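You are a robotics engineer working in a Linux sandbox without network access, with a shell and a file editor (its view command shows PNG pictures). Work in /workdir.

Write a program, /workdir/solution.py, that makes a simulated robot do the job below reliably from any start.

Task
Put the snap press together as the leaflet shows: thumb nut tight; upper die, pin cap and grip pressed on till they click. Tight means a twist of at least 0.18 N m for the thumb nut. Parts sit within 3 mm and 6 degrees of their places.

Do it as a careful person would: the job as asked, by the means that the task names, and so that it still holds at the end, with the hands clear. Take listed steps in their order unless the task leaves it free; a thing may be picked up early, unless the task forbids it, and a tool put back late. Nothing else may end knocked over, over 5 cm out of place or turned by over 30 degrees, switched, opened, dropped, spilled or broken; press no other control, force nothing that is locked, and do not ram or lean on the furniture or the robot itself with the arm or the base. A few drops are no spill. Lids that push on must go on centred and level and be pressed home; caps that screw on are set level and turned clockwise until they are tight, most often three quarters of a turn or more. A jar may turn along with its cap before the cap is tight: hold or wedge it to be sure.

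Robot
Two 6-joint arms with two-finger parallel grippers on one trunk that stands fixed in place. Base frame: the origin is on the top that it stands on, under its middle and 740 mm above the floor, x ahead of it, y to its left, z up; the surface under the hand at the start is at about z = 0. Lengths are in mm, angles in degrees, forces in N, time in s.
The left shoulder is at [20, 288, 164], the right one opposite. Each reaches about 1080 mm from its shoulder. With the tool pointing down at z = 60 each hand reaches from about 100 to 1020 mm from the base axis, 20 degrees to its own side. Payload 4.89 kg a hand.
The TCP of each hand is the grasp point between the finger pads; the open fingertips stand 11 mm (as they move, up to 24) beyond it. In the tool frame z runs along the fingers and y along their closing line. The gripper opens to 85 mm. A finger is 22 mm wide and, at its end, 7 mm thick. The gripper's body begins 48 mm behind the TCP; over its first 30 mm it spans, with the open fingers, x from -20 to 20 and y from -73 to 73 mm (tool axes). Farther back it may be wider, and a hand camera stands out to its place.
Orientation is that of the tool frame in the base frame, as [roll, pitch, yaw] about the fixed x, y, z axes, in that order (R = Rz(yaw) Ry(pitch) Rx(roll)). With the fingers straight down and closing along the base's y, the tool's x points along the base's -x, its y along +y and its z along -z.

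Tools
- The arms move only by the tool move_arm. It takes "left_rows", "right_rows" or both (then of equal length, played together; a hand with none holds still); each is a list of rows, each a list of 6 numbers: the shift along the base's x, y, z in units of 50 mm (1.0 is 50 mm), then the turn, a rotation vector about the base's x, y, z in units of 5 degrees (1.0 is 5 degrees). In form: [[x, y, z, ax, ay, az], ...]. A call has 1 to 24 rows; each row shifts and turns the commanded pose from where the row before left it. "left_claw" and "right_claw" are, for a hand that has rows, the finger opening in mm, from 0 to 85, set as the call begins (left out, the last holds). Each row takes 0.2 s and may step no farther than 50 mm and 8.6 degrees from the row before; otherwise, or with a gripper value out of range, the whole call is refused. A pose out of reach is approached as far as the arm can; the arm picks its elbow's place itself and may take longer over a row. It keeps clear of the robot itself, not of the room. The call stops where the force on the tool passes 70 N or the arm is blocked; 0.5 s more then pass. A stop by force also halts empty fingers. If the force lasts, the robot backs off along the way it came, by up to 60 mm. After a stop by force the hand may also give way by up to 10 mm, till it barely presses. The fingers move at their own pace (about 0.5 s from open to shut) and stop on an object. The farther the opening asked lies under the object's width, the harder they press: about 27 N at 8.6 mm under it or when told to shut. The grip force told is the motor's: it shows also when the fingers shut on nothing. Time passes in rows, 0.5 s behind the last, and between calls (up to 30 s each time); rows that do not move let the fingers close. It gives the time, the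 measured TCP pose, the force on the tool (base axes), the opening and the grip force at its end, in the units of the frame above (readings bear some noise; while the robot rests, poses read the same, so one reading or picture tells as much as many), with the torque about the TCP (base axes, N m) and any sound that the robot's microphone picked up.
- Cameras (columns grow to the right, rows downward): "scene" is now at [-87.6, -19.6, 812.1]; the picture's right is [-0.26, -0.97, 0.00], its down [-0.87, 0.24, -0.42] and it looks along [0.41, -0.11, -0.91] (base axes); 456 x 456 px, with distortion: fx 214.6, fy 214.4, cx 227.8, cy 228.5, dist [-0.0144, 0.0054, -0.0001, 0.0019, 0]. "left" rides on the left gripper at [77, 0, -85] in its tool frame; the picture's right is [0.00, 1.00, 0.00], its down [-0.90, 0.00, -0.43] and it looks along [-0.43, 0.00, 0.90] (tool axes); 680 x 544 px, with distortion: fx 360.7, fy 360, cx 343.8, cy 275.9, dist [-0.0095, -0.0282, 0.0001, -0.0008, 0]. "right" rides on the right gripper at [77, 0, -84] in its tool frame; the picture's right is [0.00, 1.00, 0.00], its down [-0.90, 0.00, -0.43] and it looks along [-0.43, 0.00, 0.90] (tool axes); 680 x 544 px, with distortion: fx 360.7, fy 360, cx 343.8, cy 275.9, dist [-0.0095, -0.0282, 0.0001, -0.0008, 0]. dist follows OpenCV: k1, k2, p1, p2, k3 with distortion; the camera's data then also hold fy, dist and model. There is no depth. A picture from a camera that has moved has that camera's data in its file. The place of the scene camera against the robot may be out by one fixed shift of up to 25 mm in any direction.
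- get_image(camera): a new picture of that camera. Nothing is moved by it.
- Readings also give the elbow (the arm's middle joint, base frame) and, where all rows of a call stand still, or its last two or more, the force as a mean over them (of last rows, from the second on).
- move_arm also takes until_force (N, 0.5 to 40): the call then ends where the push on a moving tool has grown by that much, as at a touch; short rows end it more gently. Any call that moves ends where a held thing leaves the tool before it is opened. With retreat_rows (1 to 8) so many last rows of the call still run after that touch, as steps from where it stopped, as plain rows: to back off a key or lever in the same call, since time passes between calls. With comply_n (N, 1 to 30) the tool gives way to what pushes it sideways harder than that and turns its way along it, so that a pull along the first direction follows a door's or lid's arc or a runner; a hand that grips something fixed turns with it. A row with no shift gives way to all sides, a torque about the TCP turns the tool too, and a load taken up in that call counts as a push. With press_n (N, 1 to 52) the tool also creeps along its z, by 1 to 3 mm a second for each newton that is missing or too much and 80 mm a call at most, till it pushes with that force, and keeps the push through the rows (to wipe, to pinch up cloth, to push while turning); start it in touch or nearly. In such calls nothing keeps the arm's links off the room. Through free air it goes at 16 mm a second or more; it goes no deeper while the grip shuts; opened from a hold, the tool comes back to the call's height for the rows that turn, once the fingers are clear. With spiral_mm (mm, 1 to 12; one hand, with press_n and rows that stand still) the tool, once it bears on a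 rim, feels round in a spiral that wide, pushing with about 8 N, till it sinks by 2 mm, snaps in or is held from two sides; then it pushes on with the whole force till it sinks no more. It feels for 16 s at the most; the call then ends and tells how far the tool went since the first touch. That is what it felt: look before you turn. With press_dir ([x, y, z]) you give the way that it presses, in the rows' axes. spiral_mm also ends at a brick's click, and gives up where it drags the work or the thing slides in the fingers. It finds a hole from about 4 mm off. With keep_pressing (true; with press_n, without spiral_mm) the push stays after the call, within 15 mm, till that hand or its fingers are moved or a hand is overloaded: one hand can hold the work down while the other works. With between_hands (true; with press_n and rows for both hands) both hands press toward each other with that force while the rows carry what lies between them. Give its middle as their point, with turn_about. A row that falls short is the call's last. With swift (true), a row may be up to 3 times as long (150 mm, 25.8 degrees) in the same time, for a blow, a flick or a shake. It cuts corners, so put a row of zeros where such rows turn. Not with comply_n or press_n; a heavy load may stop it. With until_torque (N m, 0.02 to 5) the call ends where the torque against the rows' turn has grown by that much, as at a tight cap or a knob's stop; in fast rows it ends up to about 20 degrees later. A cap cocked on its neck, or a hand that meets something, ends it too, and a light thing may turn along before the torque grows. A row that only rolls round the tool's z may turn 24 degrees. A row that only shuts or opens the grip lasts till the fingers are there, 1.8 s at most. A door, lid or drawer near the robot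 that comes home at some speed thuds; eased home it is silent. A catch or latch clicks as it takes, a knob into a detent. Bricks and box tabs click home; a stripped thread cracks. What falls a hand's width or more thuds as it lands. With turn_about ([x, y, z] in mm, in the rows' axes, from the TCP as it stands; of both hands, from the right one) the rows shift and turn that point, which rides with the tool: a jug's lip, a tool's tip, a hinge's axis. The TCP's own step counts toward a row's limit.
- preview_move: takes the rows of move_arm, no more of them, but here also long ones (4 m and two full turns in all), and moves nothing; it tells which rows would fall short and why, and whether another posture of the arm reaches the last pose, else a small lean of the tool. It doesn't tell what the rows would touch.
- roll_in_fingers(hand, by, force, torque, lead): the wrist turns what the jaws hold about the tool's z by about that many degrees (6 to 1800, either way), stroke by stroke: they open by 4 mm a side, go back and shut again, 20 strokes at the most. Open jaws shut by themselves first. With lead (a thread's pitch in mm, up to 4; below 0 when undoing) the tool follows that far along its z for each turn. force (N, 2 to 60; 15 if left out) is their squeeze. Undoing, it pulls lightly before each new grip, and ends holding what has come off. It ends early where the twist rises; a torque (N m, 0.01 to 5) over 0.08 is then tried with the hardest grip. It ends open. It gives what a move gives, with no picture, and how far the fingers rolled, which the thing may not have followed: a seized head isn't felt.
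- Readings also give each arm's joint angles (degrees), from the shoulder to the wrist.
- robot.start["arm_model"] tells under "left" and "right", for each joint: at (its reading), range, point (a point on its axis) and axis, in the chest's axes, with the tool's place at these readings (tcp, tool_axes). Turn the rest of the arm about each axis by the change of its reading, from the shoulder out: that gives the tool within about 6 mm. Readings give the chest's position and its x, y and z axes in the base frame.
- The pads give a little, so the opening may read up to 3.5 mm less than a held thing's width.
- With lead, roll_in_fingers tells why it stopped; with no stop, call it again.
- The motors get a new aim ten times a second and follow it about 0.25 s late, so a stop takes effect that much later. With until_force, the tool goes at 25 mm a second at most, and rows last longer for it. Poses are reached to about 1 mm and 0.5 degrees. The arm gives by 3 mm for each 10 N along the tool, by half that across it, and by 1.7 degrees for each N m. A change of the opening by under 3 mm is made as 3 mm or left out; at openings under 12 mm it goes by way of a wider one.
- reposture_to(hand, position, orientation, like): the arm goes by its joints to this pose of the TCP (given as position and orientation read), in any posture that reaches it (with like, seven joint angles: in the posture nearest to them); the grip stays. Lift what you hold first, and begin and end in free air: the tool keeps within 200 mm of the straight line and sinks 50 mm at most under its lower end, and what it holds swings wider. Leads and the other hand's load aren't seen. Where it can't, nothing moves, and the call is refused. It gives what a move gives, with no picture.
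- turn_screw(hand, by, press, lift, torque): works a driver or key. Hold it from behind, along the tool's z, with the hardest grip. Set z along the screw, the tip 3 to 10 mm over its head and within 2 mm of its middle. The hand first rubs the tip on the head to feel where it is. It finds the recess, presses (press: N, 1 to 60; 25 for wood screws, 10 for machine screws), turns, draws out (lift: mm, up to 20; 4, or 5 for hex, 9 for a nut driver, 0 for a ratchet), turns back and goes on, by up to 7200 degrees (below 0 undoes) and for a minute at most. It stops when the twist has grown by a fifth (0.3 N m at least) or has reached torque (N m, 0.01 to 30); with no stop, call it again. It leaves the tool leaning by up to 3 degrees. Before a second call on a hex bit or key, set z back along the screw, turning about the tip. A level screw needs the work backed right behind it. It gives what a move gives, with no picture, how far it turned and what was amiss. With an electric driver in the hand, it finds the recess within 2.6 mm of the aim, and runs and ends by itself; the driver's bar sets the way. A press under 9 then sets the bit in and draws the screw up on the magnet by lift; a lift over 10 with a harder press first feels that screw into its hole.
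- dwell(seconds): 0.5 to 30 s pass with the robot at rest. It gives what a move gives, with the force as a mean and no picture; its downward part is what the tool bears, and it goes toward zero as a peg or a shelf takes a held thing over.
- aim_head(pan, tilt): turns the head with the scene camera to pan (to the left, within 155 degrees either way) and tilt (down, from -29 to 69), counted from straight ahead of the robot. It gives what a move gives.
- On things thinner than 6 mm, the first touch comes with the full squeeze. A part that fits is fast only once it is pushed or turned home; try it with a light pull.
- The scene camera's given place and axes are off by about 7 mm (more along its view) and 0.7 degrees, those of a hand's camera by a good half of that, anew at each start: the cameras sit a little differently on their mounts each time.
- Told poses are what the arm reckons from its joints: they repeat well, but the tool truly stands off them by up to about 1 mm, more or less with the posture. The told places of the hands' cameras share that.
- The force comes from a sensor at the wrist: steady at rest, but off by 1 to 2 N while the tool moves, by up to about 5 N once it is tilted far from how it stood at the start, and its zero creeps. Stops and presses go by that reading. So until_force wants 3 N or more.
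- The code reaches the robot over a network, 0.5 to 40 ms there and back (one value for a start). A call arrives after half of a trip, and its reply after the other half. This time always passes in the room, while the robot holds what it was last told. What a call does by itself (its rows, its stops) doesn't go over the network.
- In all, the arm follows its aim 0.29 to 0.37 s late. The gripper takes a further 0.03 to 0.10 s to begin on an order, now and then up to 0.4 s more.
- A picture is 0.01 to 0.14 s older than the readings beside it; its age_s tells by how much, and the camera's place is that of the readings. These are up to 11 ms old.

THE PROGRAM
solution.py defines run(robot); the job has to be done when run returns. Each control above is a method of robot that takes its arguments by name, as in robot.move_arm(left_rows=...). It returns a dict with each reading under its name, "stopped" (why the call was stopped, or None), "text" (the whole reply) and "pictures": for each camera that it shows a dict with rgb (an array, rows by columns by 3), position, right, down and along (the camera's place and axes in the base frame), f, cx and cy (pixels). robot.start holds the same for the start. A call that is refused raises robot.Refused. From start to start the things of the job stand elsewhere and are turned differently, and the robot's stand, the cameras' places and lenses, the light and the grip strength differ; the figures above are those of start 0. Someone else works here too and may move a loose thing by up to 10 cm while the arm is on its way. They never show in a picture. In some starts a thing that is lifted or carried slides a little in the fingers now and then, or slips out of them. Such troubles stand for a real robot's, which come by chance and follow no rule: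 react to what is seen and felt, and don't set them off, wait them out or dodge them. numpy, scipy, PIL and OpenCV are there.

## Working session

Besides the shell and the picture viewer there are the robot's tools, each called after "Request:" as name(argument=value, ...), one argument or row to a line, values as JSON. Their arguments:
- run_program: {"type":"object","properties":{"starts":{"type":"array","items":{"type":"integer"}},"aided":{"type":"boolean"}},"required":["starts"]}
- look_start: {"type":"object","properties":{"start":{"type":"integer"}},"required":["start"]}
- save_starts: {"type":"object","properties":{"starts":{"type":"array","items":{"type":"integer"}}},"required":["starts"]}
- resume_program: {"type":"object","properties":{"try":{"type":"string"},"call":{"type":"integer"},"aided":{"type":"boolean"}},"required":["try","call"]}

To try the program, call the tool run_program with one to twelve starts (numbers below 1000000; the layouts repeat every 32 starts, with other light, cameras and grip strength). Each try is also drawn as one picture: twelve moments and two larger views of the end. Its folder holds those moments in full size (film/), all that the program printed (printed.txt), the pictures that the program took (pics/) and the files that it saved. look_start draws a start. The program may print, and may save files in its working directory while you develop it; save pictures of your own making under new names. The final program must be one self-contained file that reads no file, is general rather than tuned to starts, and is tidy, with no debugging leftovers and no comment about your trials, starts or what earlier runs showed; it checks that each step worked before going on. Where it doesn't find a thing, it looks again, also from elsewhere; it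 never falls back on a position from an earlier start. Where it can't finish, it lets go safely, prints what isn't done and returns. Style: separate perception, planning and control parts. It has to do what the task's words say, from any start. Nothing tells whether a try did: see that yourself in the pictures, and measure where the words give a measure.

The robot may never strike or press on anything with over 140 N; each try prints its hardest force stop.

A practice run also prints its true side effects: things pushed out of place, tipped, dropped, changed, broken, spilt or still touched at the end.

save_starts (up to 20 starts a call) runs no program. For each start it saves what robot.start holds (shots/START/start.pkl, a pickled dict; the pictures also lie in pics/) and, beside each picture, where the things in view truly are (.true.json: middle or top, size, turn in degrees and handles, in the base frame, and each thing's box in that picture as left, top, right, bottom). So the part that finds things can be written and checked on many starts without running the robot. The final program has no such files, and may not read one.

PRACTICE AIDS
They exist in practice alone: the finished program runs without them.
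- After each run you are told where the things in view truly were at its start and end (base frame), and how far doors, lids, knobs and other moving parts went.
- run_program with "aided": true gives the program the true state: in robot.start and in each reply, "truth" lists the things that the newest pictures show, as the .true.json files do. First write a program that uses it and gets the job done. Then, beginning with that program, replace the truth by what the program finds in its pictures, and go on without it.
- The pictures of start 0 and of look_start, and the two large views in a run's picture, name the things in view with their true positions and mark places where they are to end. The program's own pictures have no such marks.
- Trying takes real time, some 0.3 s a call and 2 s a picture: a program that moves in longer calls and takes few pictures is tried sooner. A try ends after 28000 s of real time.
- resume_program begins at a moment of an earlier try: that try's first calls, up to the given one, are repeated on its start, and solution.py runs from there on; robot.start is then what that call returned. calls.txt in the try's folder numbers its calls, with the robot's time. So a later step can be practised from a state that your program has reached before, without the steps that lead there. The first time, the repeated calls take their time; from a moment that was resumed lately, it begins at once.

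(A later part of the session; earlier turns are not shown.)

```bash
cd /workdir && ls . src dev dev/s runs && wc -l src/* && cat src/a_geometry.py src/b_models.py
```

```text
.:
dev
explore1.py
explore2.py
explore3.py
pics
runs
shots
solution.py
src
start0
tr.py

dev:
base.py
build.py
calib.pkl
calib2.pkl
collect.py
collect2.py
data.py
dims.py
dm.py
fit.py
kin0.py
lib.py
m_boards.py
m_fing.py
m_parts.py
m_press.py
mont.py
ortho.py
press_v.pkl
s
tri.py
wrap.py

dev/s:
s1.py
s2.py
s3.py
s4.py
s5.py
s6.py
s7.py

runs:
003_start5
004_start5
005_start5
006_start5
007_start0
007_start13
007_start3
007_start7
008_start1
008_start11
008_start12
008_start18
008_start21
008_start23
008_start28
008_start30
008_start4
008_start6
009_start35
009_start38
009_start39
009_start45
009_start55
009_start60
010_start35
010_start5
011_start35
011_start5
012_start35
012_start5
013_start5
014_start5
015_start5
016_start5
017_start5
018_start5
019_start5
020_start5
021_start5
022_start5
023_start5
024_start5
025_start5

src:
a_geometry.py
b_models.py
c_perception.py
d_planning.py
e_control.py
f_workshop.py
g_job.py
  357 src/a_geometry.py
  235 src/b_models.py
  471 src/c_perception.py
  286 src/d_planning.py
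  133 src/e_control.py
  229 src/f_workshop.py
  167 src/g_job.py
 1878 total
"""Puts the snap press together as its leaflet shows.

Lengths are in mm, angles in degrees, forces in N.  A pose is a 4 x 4 matrix.
The file has five parts: geometry and models, perception, planning, control,
and the job itself.
"""
import copy
import functools
import itertools
import math
from dataclasses import dataclass, field

import cv2
import numpy as np
from scipy.spatial.transform import Rotation


class Trouble(Exception):
    """A step went wrong in a way that another attempt may put right."""


# =============================================================================
# Geometry and models
# =============================================================================

SAME = np.eye(4)
UP = np.array([0.0, 0.0, 1.0])


def shift(x, y, z):
    pose = np.eye(4)
    pose[:3, 3] = x, y, z
    return pose


def turn(x, y, z):
    """The pose that turns by this rotation vector."""
    pose = np.eye(4)
    pose[:3, :3] = cv2.Rodrigues(np.radians(np.array([x, y, z], float)))[0]
    return pose


def inverse(pose):
    back = np.eye(4)
    back[:3, :3] = pose[:3, :3].T
    back[:3, 3] = -pose[:3, 3] @ pose[:3, :3]
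    return back


def carry(pose, points):
    return np.asarray(points, float) @ pose[:3, :3].T + pose[:3, 3]


def placed(pose, balls):
    return np.hstack([carry(pose, balls[:, :3]), balls[:, 3:]])


def cross(a, b):
    return np.array([a[1] * b[2] - a[2] * b[1], a[2] * b[0] - a[0] * b[2], a[0] * b[1] - a[1] * b[0]])


def unit(vector):
    vector = np.asarray(vector, float)
    return vector / (np.linalg.norm(vector, axis=-1, keepdims=True) + 1e-12)


def rotation_vector(pose):
    return Rotation.from_matrix(pose[:3, :3]).as_rotvec(degrees=True)


def angle_between(a, b):
    return math.degrees(math.acos(np.clip(unit(a) @ unit(b), -1, 1)))


def pointing(axis):
    """The least turn that takes z to this direction."""
    hinge = cross(UP, unit(axis))
    hinge = unit(hinge) if np.linalg.norm(hinge) > 1e-9 else np.array([1.0, 0, 0])
    return turn(*hinge * angle_between(UP, axis))


def leaning(heading, tilt, roll=0):
    """A tool orientation: z points down, tilted towards the heading.

    With no roll the camera is on the upper side of the hand.
    """
    return turn(0, 0, heading) @ turn(0, -tilt, 0) @ turn(180, 0, 0) @ turn(0, 0, roll)


def between(a, b, share):
    """The pose at this share of the straight way from a to b."""
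    pose = turn(*share * rotation_vector(b @ inverse(a))) @ a
    pose[:3, 3] = a[:3, 3] + share * (b[:3, 3] - a[:3, 3])
    return pose


def spread(low, high, step):
    """Evenly spaced values from low to high, no more than a step apart."""
    return np.linspace(low, high, max(1, math.ceil(abs(high - low) / step - 1e-9)) + 1)


class Solids:
    """A set of boxes and cylinders that answers distance and sight queries.

    A row holds a frame (9 + 3 numbers), half sizes (3), whether it is round,
    and a margin that is added to distances from it.
    """

    def __init__(self, rows=()):
        self.rows = np.array(rows, float).reshape(-1, 17)
        self.axes = self.rows[:, :9].reshape(-1, 3, 3)
        self.centres = self.rows[:, 9:12]
        self.halves = self.rows[:, 12:15]
        self.round = self.rows[:, 15] > 0
        self.margins = self.rows[:, 16]

    @classmethod
    def one(cls, frame, halves, is_round):
        return cls([[*frame[:3, :3].ravel(), *frame[:3, 3], *halves, is_round, 0]])

    @classmethod
    def union(cls, sets):
        return cls(np.vstack([np.zeros((0, 17))] + [s.rows for s in sets]))

    def __add__(self, other):
        return Solids.union([self, other])

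    def moved(self, pose, margin=0.0):
        rows = self.rows.copy()
        rows[:, :9] = (pose[:3, :3] @ self.axes).reshape(-1, 9)
        rows[:, 9:12] = carry(pose, self.centres)
        rows[:, 16] += margin
        return Solids(rows)

    def grown(self, by):
        rows = self.rows.copy()
        rows[:, 12:15] += by
        return Solids(rows)

    def near(self, point, reach):
        return Solids(self.rows[self.distances(np.array([point]))[:, 0] < reach])

    def in_line(self, point, eye, reach):
        """The solids that may stand between the eye and what lies within reach of a point."""
        way = point - eye
        shares = np.clip((self.centres - eye) @ way / (way @ way), 0, 1)
        aside = np.linalg.norm(self.centres - eye - shares[:, None] * way, axis=1)
        return Solids(self.rows[aside < reach + np.linalg.norm(self.halves, axis=1)])

    def local(self, points):
        """The x, y and z of every point in every solid's frame."""
        axes = self.axes.transpose(2, 0, 1)
        return axes @ points.T - (axes * self.centres).sum(2, keepdims=True)

    def distances(self, points):
        """Signed distance of every point from every solid."""
        x, y, z = np.abs(self.local(points))
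        x[self.round], y[self.round] = np.sqrt(x[self.round] ** 2 + y[self.round] ** 2), -1e6
        x, y, z = (values - half[:, None] for values, half in zip((x, y, z), self.halves.T))
        outside = np.sqrt(np.maximum(x, 0) ** 2 + np.maximum(y, 0) ** 2 + np.maximum(z, 0) ** 2)
        return outside + np.minimum(np.maximum(np.maximum(x, y), z), 0) + self.margins[:, None]

    def clearance(self, balls, cap=60.0):
        """Least gap to these balls (x, y, z, radius), told up to a cap."""
        middle = balls[:, :3].mean(0)
        reach = (np.linalg.norm(balls[:, :3] - middle, axis=1) + balls[:, 3]).max()
        close = self.near(middle, reach + cap)
        return (close.distances(balls[:, :3]) - balls[:, 3]).min(initial=cap)

    def hide(self, points, eye):
        """Which points lie behind a solid as seen from the eye."""
        start = self.local(points)
        ray = self.local(np.array([eye])) - start
        ray[np.abs(ray) < 1e-9] = 1e-9
        halves = self.halves.T[..., None] - 0.15
        first, second = (-halves - start) / ray, (halves - start) / ray
        enter, leave = np.minimum(first, second), np.maximum(first, second)
        flat, slope = start[:2, self.round], ray[:2, self.round]
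        a, b = (slope ** 2).sum(0), (slope * flat).sum(0)
        root = np.sqrt(np.maximum(b * b - a * ((flat ** 2).sum(0) - halves[0, self.round] ** 2), 0))
        enter[0, self.round], leave[0, self.round] = (-b - root) / a, (-b + root) / a
        enter, leave = enter.max(0), leave.min(0)
        return ((leave > np.maximum(enter, 0)) & (enter < 1)).any(0)


class Shape:
    """A piece of a model: its solid, its edges and balls that cover its skin."""

    solid = Solids()
    edges = np.zeros((0, 6))
    balls = np.zeros((0, 4))

    def contour(self, eye):
        """Points and tangents of the edges that depend on the viewpoint."""
        return np.zeros((0, 6))


def line_edges(a, b, step):
    a, b = np.asarray(a, float), np.asarray(b, float)
    count = max(2, round(np.linalg.norm(b - a) / step))
    shares = (np.arange(count)[:, None] + 0.5) / count
    return np.hstack([a + (b - a) * shares, np.tile(unit(b - a), (count, 1))])


def circle_edges(centre, axis, radius, step):
    across, along = pointing(axis)[:3, :2].T
    angles = np.linspace(0, 2 * np.pi, max(10, round(2 * np.pi * radius / step)), endpoint=False)[:, None]
    return np.hstack([np.asarray(centre) + radius * (across * np.cos(angles) + along * np.sin(angles)),
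                      along * np.cos(angles) - across * np.sin(angles)])


class Line(Shape):
    def __init__(self, a, b, step=3):
        self.edges = line_edges(a, b, step)


class Ring(Shape):
    def __init__(self, centre, radius, axis=UP, step=2.5):
        self.edges = circle_edges(centre, axis, radius, step)


class Box(Shape):
    """A box; step is the spacing of its edge samples (None: no edges to be seen).

    joined names the faces, such as '-z', along which it merges with a neighbour.
    """

    def __init__(self, xs, ys, zs, step=None, joined=(), frame=SAME, grid=8):
        self.spans = np.sort(np.array([xs, ys, zs], float))
        self.frame, self.grid = frame, grid
        self.solid = Solids.one(frame @ shift(*self.spans.mean(1)), np.ptp(self.spans, axis=1) / 2, False)
        lines = []
        for along, sides in itertools.product(range(3), itertools.product((0, 1), repeat=2)):
            across = [axis for axis in range(3) if axis != along]
            if step and not any("-+"[side] + "xyz"[axis] in joined for axis, side in zip(across, sides)):
                ends = np.empty((2, 3))
                ends[:, along] = self.spans[along]
                ends[:, across] = self.spans[across, sides]
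                lines.append(line_edges(*carry(frame, ends), step))
        self.edges = np.vstack([Shape.edges] + lines)

    def balls(self):
        points = np.array(list(itertools.product(*(spread(*span, self.grid) for span in self.spans))))
        on_skin = (np.isclose(points, self.spans[:, 0]) | np.isclose(points, self.spans[:, 1])).any(1)
        return np.pad(carry(self.frame, points[on_skin]), ((0, 0), (0, 1)))

    @property
    def corners(self):
        return carry(self.frame, list(itertools.product(*self.spans)))


class Rod(Shape):
    """A cylinder, or a cone if two radii are given; rims tells which ends show an edge."""

    def __init__(self, a, b, radius, step=None, rims="ab"):
        self.a, self.b = np.asarray(a, float), np.asarray(b, float)
        self.radii = np.broadcast_to(np.asarray(radius, float), 2)
        self.step, self.axis, self.length = step, unit(self.b - self.a), np.linalg.norm(self.b - self.a)
        self.solid = Solids.one(shift(*(self.a + self.b) / 2) @ pointing(self.axis),
                                (self.radii.min(), self.radii.min(), self.length / 2), True)
        if step:
            self.edges = np.vstack([Shape.edges] + [
                circle_edges(end, self.axis, r, step)
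                for key, end, r in zip("ab", (self.a, self.b), self.radii) if key in rims])

    def hoops(self, shares, step):
        return np.vstack([circle_edges(self.a + share * (self.b - self.a), self.axis,
                                       np.interp(share, (0, 1), self.radii), step)[:, :3] for share in shares])

    def balls(self):
        return np.pad(self.hoops(spread(0, 1, 12 / self.length), 8), ((0, 0), (0, 1)))

    def corners(self):
        return self.hoops((0, 1), 4)

    def contour(self, eye):
        height = (eye - self.a) @ self.axis
        outward = eye - self.a - height * self.axis
        radius = self.radii[0] + (self.radii[1] - self.radii[0]) * height / self.length
        cosine = radius / (np.linalg.norm(outward) + 1e-9)
        if not self.step or abs(cosine) >= 1:
            return super().contour(eye)
        outward = unit(outward)
        sideways = cross(self.axis, outward) * math.sqrt(1 - cosine ** 2)
        return np.vstack([line_edges(self.a + side * self.radii[0], self.b + side * self.radii[1], self.step)
                          for side in (outward * cosine + sideways, outward * cosine - sideways)])


def rod_balls(a, b, radius):
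    shares = spread(0, 1, radius / np.linalg.norm(b - a))[:, None]
    return np.hstack([a + (b - a) * shares, np.full_like(shares, radius)])


class Link(Rod):
    """A rod with round ends, as the links of the robot have."""

    def balls(self):
        return rod_balls(self.a, self.b, self.radii[0])


class Model:
    """The shape of one rigid thing in its own frame.

    The shapes are of the colour named, the trim is of any other.  twins are
    the turns about its centre after which its silhouette is much the same.
    """

    def __init__(self, *shapes, colour="grey", trim=(), twins=()):
        self.coloured, self.shapes, self.colour = shapes, (*shapes, *trim), colour
        self.twins = [SAME] + [turn(*vector) for vector in twins]
        self.solids = Solids.union([shape.solid for shape in self.shapes])
        self.edges = np.vstack([shape.edges for shape in self.shapes])

    def balls(self):
        return np.vstack([shape.balls for shape in self.shapes])

    def hulls(self):
        return [shape.corners for shape in self.coloured if len(shape.solid.rows)]

    def centre(self):
        corners = np.vstack(self.hulls or [self.edges[:, :3]])
        return (corners.min(0) + corners.max(0)) / 2

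    def girth(self):
        """The middle one of its three extents."""
        return np.median(np.ptp(np.vstack(self.hulls), axis=0))

    def is_round(self):
        return not any(isinstance(shape, Box) for shape in self.shapes)

    def radius(self):
        return np.linalg.norm(np.vstack([self.edges[:, :3], *self.hulls]) - self.centre, axis=1).max()

    def outline(self, eye):
        """Points and tangents of the edges that the thing itself does not hide."""
        edges = np.vstack([self.edges] + [shape.contour(eye) for shape in self.shapes])
        return edges[~self.solids.hide(edges[:, :3], eye)]


def upright(x, y, zs, radius, step=None, rims="ab"):
    return Rod((x, y, zs[0]), (x, y, zs[1]), radius, step, rims)


def section(zs, radius, rims="ab", step=2.0):
    """A stretch of a turned part, whose axis is z."""
    return upright(0, 0, zs, radius, step, rims)


# --- The press.  Its frame lies under the middle of its board: the threaded stud
# --- stands at -x, and the head reaches out to -y.

DIE_Y, POST_Y, STUD_X, DOWEL_X = -35.0, 5.0, -70.0, 60.0
PLATE_TOP, ANVIL_TOP, HEAD_TOP = 29.3, 43.0, 130.0
PIVOT = (0.0, 30.0, 180.6)
FORK_HALF = 15.4
BOARD_TOP = 8.0

PRESS = Model(
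    Box((-35, 35), (-64, 86), (17.5, PLATE_TOP)),
    upright(0, DIE_Y, (100, HEAD_TOP), 18.95, 3), Ring((0, DIE_Y, HEAD_TOP), 11.8),
    Box((-13.6, 13.6), (-21, 13), (100, HEAD_TOP), 4, joined=("-y", "+y")),
    Box((-15, 15), (13, 50), (100, HEAD_TOP)),
    Box((-15, 15), (30, 68), (PLATE_TOP, HEAD_TOP)),
    Box((-15, 15), (68, 80), (PLATE_TOP, 95)),
    Box((-7.8, 7.8), (16, 42), (HEAD_TOP, 170)),
    *(Box((side * 7.8, side * FORK_HALF), (13.2, 46.8), (HEAD_TOP, 195.8), 3, joined=("-z",)) for side in (-1, 1)),
    *(Ring((side * FORK_HALF, *PIVOT[1:]), 4.55, (1, 0, 0)) for side in (-1, 1)),
    colour="green", twins=[(0, 0, 180)],
    trim=(upright(0, DIE_Y, (PLATE_TOP, ANVIL_TOP), 14.2, 3), Ring((0, DIE_Y, ANVIL_TOP), 5.4),
          *(upright(x, POST_Y, (17.5, PLATE_TOP), 11.3, 3) for x in (STUD_X, DOWEL_X)),
          upright(STUD_X, POST_Y, (PLATE_TOP, 48), 3), upright(DOWEL_X, POST_Y, (PLATE_TOP, 45), 3)))

PRESS_BOARD = Model(Box((-95, 95), (-110, 110), (0, 17.5)), colour="brown")

SMALL_BOARD = Model(
    Box((-95, 95), (-85, 85), (0, 7.8), 8),
    Box((40, 80), (-75, 75), (7.8, 29.7), 8),
    *(upright(0, y, (7.8, 17.5), 6.7, 4) for y in (-45, 45)),
    colour="brown", twins=[(0, 0, 90), (0, 0, 180), (0, 0, 270)])

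LEVER_BOARD = Model(
    Box((-109.7, 109.7), (-109.7, 109.7), (0, 7.8), 8),
    Box((-95, -65), (55, 85), (7.8, 29.7), 6),
    upright(-80, -70, (7.8, 29.5), 4.3, 4),
    *(Box((-25, 25), (y - 3.9, y + 3.9), (7.8, 17.7), 6) for y in (-45, 45)),
    *(Box((50, 100), (y - 4.8, y + 4.8), (7.8, 17.7), 6) for y in (-5, 85)),
    *(Box((x - 3, x + 3), (y - 4.8, y + 4.8), (17.7, 24)) for x in (64.5, 85.5) for y in (-5, 85)),
    colour="brown", twins=[(0, 0, 90), (0, 0, 180), (0, 0, 270)])

LEAFLET = Model(
    Box((0, 4), (-210, 210), (0, 297), 12, frame=shift(-96.5, 0, 0) @ turn(0, 27, 0)), colour="paper",
    trim=(Box((38, 96.5), (-210, 210), (0, 265)), Box((-25, 38), (-210, 210), (0, 135))))

# --- The parts.  Each goes to its seat along its own -z.  A turned part has its
# --- origin in the middle of the end that goes first.

TANG = shift(0, -105, 0) @ turn(65, 0, 0)

MODELS = {
    "edge guide": Model(
        Box((-87, 76.8), (-14.85, 14.85), (0, 4.85), 4),
        Box((-39.7, 39.7), (-14.85, -11.3), (4.85, 20.75), 4, joined=("-z",)),
        *(Ring((x, 0, 4.85), 3.8) for x in (STUD_X, DOWEL_X)), twins=[(0, 0, 180)]),
    "thumb nut": Model(section((0, 4), 7.85, "a"), section((4, 15), 14.1), Ring((0, 0, 15), 3.1),
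                       Ring((0, 0, 0), 3.1), twins=[(180, 0, 0)]),
    "lower die": Model(section((0, 11), 3.8, ""), section((11, 22), 9.5, "a"), section((22, 22.9), (9.5, 8.7), "b"),
                       colour="brass"),
    "guide bushing": Model(section((0, 2), (8.35, 10), "a"), section((2, 28), 10, "b"), section((28, 37), 15.35),
                           Ring((0, 0, 37), 12.6), Ring((0, 0, 0), 7.4), colour="brass"),
    "return spring": Model(section((0.8, 25.4), 10.2), colour="wire"),
    "ram": Model(section((0, 6), 3, ""), section((6, 79.8), 6.9, "a", 3), section((79.8, 88.4), 12.35),
                 upright(0, 0, (88.4, 90), 8)),
    "upper die": Model(section((0, 16), 7), Ring((0, 0, 0), 4), colour="brass", twins=[(180, 0, 0)]),
    "press lever": Model(
        Box((-6.9, 6.9), (-105, 15), (-9.8, 9.8), 4),
        *(Ring((side * 6.9, 0, 0), 4.55, (1, 0, 0)) for side in (-1, 1)),
        colour="green", twins=[(0, 0, 180), (0, 180, 0), (180, 0, 0)],
        trim=(Rod(*carry(TANG, [(0, 0, 0), (0, 0, 9)]), 6.9, 3, "b"),
              Rod(*carry(TANG, [(0, 0, 9), (0, 0, 57)]), 5, 3, ""))),
    "pivot pin": Model(section((0, 9.5), 3, ""), section((9.5, 42), 4, "a"), section((42, 51.6), 9.5)),
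    "pin cap": Model(section((0, 12.5), 10), section((12.5, 14), (10, 8.5), "b"), Ring((0, 0, 0), 4.2),
                     colour="red", twins=[(180, 0, 0)]),
    "lever grip": Model(section((0, 4), (11.4, 10.35), "a"), section((4, 35), (10.35, 11.35), "", 3),
                        section((35, 66), (11.35, 12.35), "", 3), section((66, 72), (12.35, 9), "b"),
                        Ring((0, 0, 0), 6.2), twins=[(180, 0, 0)]),
}


@dataclass(frozen=True)
class Part:
    """How a part is handled.

    seat is its pose on its host, and lead how far before that it is still
    clear of what takes it.  The fingers hold it on a stretch (span) of the z
    axis of the handle, closing along the handle's y on that width; slant is
    the best angle between them and the handle's -z.
    """
    host: str
    seat: np.ndarray
    lead: float
    span: tuple
    width: float
    slant: float
    handle: np.ndarray = field(default_factory=lambda: SAME)


PARTS = {
    "edge guide": Part("press", shift(0, POST_Y, 30), 24, (42, 68), 29.7, 70,
                       shift(0, 0, 2.4) @ turn(0, -90, 0)),
    "thumb nut": Part("press", shift(STUD_X, POST_Y, 35), 19, (4, 15), 28, 20),
    "lower die": Part("press", shift(0, DIE_Y, ANVIL_TOP - 11), 16, (11, 22), 19, 50),
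    "guide bushing": Part("press", shift(0, DIE_Y, HEAD_TOP - 28), 33, (28, 37), 30.5, 0),
    "return spring": Part("guide bushing", shift(0, 0, 32), 10, (10, 25.4), 20.5, 0),
    "ram": Part("guide bushing", shift(0, 0, -22), 85, (80, 88), 25, 0),
    "upper die": Part("ram", shift(0, 0, 6) @ turn(180, 0, 0), 11, (2, 16), 14, 110),
    "press lever": Part("press", shift(*PIVOT), 31, (40, 75), 13.8, 90, turn(90, 0, 0) @ turn(0, 0, 90)),
    "pivot pin": Part("press", shift(*PIVOT) @ turn(0, -90, 0) @ shift(0, 0, -42 + FORK_HALF), 47, (42, 51.6), 19, 40),
    "pin cap": Part("pivot pin", shift(0, 0, 9.5) @ turn(180, 0, 0), 15, (2, 12.5), 20, 40),
    "lever grip": Part("press lever", TANG @ shift(0, 0, 9), 54, (25, 64), 23, 60),
}

# Where the boards keep the parts that they have a place for.
HOMES = {
    "lower die": ("small board", shift(60, -45, 19)),
    "ram": ("small board", shift(60, 45, 8)),
    "upper die": ("small board", shift(-60, -45, 24) @ turn(180, 0, 0)),
    "pivot pin": ("lever board", shift(-80, 70, 8.5)),
    "press lever": ("lever board", shift(75, 85, 28)),
}

# --- The robot.  The left arm is the mirror image of the right one.

MIRROR = np.diag([1.0, -1, 1, 1])
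SHOULDER = np.array([60.0, -420, 164])
UPPER_ARM, FOREARM, WRIST_OFFSET, WRIST_LINK, TOOL_LENGTH = 425.0, 392.0, 134.0, 100.0, 242.0
JOINT_RANGE = np.array([[-160, 160], [-90, 108], [6, 160], [-62, 268], [14, 166], [-170, 170]], float)
CAMERA_PLACE = np.array([77.0, 0, -85])
FULL_OPENING = 85.0

ROOM = Model(
    Box((-400, 1000), (-1000, 1000), (-100, 0)),
    Box((735, 1000), (-1000, 1000), (0, 1000)),
    Box((200, 1000), (-1000, 1000), (730, 1000)),
    upright(0, 0, (0, 150), 62), Rod((0, 0, 100), (-60, 0, 900), 35),
    *(upright(SHOULDER[0], side * SHOULDER[1], (0, 235), 75) for side in (-1, 1)))

# What stands at the two ends of the bench, in whose middle the press is.
BENCH_ENDS = Model(Box((-500, 700), (-1200, -650), (0, 1000)), Box((-130, 700), (655, 1200), (0, 1000)))


def fingertip(opening):
    """How far the fingertips stand beyond the TCP: they swing forward as they shut."""
    return math.sqrt(57.5 ** 2 - (opening / 2 - 5.7) ** 2) - 33.5


@functools.lru_cache(maxsize=None)
def hand_model(opening, with_camera=True):
    """The gripper in the tool frame, at an opening in whole mm."""
    tip, half = fingertip(opening), opening / 2
    swing = math.radians(46 * (1 - opening / FULL_OPENING) - 7)
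    shapes = [Link((0, 0, -150), (0, 0, -128), 39), Rod((0, 0, -115), (0, 0, -102), 39),
              Box((-20, 20), (-38, 38), (-103, -62), grid=20),
              Box((-58, -32), (-20, 20), (-120, -82), grid=13)]
    if with_camera:
        shapes += [Box((-14, 14), (-16, 16), (-28, 0), frame=shift(74, 0, -87) @ turn(0, -25.5, 0), grid=14),
                   Link((38, 0, -122), (66, 0, -108), 10)]
    for side in (-1, 1):
        knuckle = (side * (30.6 + 31.7 * math.cos(swing)), -83.5 + 31.7 * math.sin(swing))
        heel = (side * (half + 25.5), tip - 51)
        shapes += [Box((-11, 11), (side * half, side * (half + 7.5)), (tip - 37.5, tip), grid=7.5),
                   Box((-9, 9), (side * (half + 7.5), side * (half + 13.5)), (tip - 40, tip - 4), grid=9)]
        for x in (-1, 1):
            shapes += [Link((x * 7, *knuckle), (x * 7, *heel), 8),
                       Link((x * 12.5, side * 13.2, -77.5), (x * 8, side * (half + 7.6), tip - 44.5), 7.5)]
    return Model(*shapes)


def pad_model(opening):
    """The sharp edges of the finger pads that the hand's own camera sees."""
    tip, lines = fingertip(opening) - 0.8, []
    for side in (-1, 1):
        face, seam, back = (side * (opening / 2 + depth) for depth in (0, 1.25, 6.5))
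        lines += [Line((11, seam, tip - 36), (11, seam, tip - 5), 2),
                  Line((11, back, tip - 36), (11, back, tip - 5), 2),
                  Line((11, seam, tip - 37.5), (11, back, tip - 37.5), 1),
                  Line((-11, face, tip - 36), (-11, face, tip - 5), 2),
                  Line((-7, face, tip), (7, face, tip), 2),
                  Line((10, seam, tip - 1.2), (10, back, tip - 1.2), 1)]
    return Model(*lines)


def arm_chain(side, joints):
    """The tool pose at these joint angles, and the links as (end, end, radius)."""
    pan, lift, elbow, pitch, yaw, roll = np.radians(joints)
    ahead = np.array([math.cos(pan), math.sin(pan), 0])
    across = np.array([-ahead[1], ahead[0], 0])

    def along(angle):
        return ahead * math.sin(angle) + UP * math.cos(angle)

    bend = SHOULDER + UPPER_ARM * along(lift)
    wrist = bend + FOREARM * along(lift + elbow)
    link = along(lift + elbow - pitch + math.pi / 2)
    centre = wrist + WRIST_OFFSET * across + WRIST_LINK * link
    z = along(lift + elbow - pitch + math.pi) * math.sin(yaw) + across * math.cos(yaw)
    x = -link * math.cos(roll) - cross(z, link) * math.sin(roll)
    pose = np.eye(4)
    pose[:3] = np.column_stack([x, cross(z, x), z, centre + TOOL_LENGTH * z])
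    links = [(SHOULDER + 138 * across, bend + 138 * across, 62), (bend + 138 * across, bend, 62),
             (bend + 7 * across, wrist + 7 * across, 48), (wrist - 10 * across, wrist + 134 * across, 50),
             (centre - 120 * link, centre + 10 * link, 50), (centre - 20 * z, centre + 80 * z, 48)]
    if side == "left":
        flip = MIRROR[:3, :3]
        return MIRROR @ pose @ MIRROR, [(flip @ a, flip @ b, radius) for a, b, radius in links]
    return pose, links


def arm_joints(side, pose, slack=0.0):
    """The elbow-up joint angles that reach a tool pose, or None."""
    if side == "left":
        pose = MIRROR @ pose @ MIRROR
    x, z = pose[:3, 0], pose[:3, 2]
    centre = pose[:3, 3] - TOOL_LENGTH * z - SHOULDER
    reach = math.hypot(centre[0], centre[1])
    if reach < WRIST_OFFSET + 30 - slack:
        return None
    pan = math.atan2(centre[1], centre[0]) - math.asin(WRIST_OFFSET / reach)
    ahead = np.array([math.cos(pan), math.sin(pan), 0])
    across = np.array([-ahead[1], ahead[0], 0])
    slope = math.atan2(z @ ahead, z[2]) % (2 * math.pi) - math.pi / 2
    link = ahead * math.sin(slope) + UP * math.cos(slope)
    wrist = centre - WRIST_OFFSET * across - WRIST_LINK * link
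    cosine = (wrist @ wrist - UPPER_ARM ** 2 - FOREARM ** 2) / (2 * UPPER_ARM * FOREARM)
    if abs(cosine) > 1:
        return None
    elbow = math.acos(cosine)
    lift = math.atan2(wrist @ ahead, wrist[2]) - math.atan2(FOREARM * math.sin(elbow), UPPER_ARM + FOREARM * cosine)
    joints = np.degrees([pan, lift, elbow, lift + elbow + math.pi / 2 - slope,
                         math.acos(np.clip(z @ across, -1, 1)), math.atan2(-x @ cross(z, link), -x @ link)])
    within = np.all(joints >= JOINT_RANGE[:, 0] - slack) and np.all(joints <= JOINT_RANGE[:, 1] + slack)
    return joints if within else None
```

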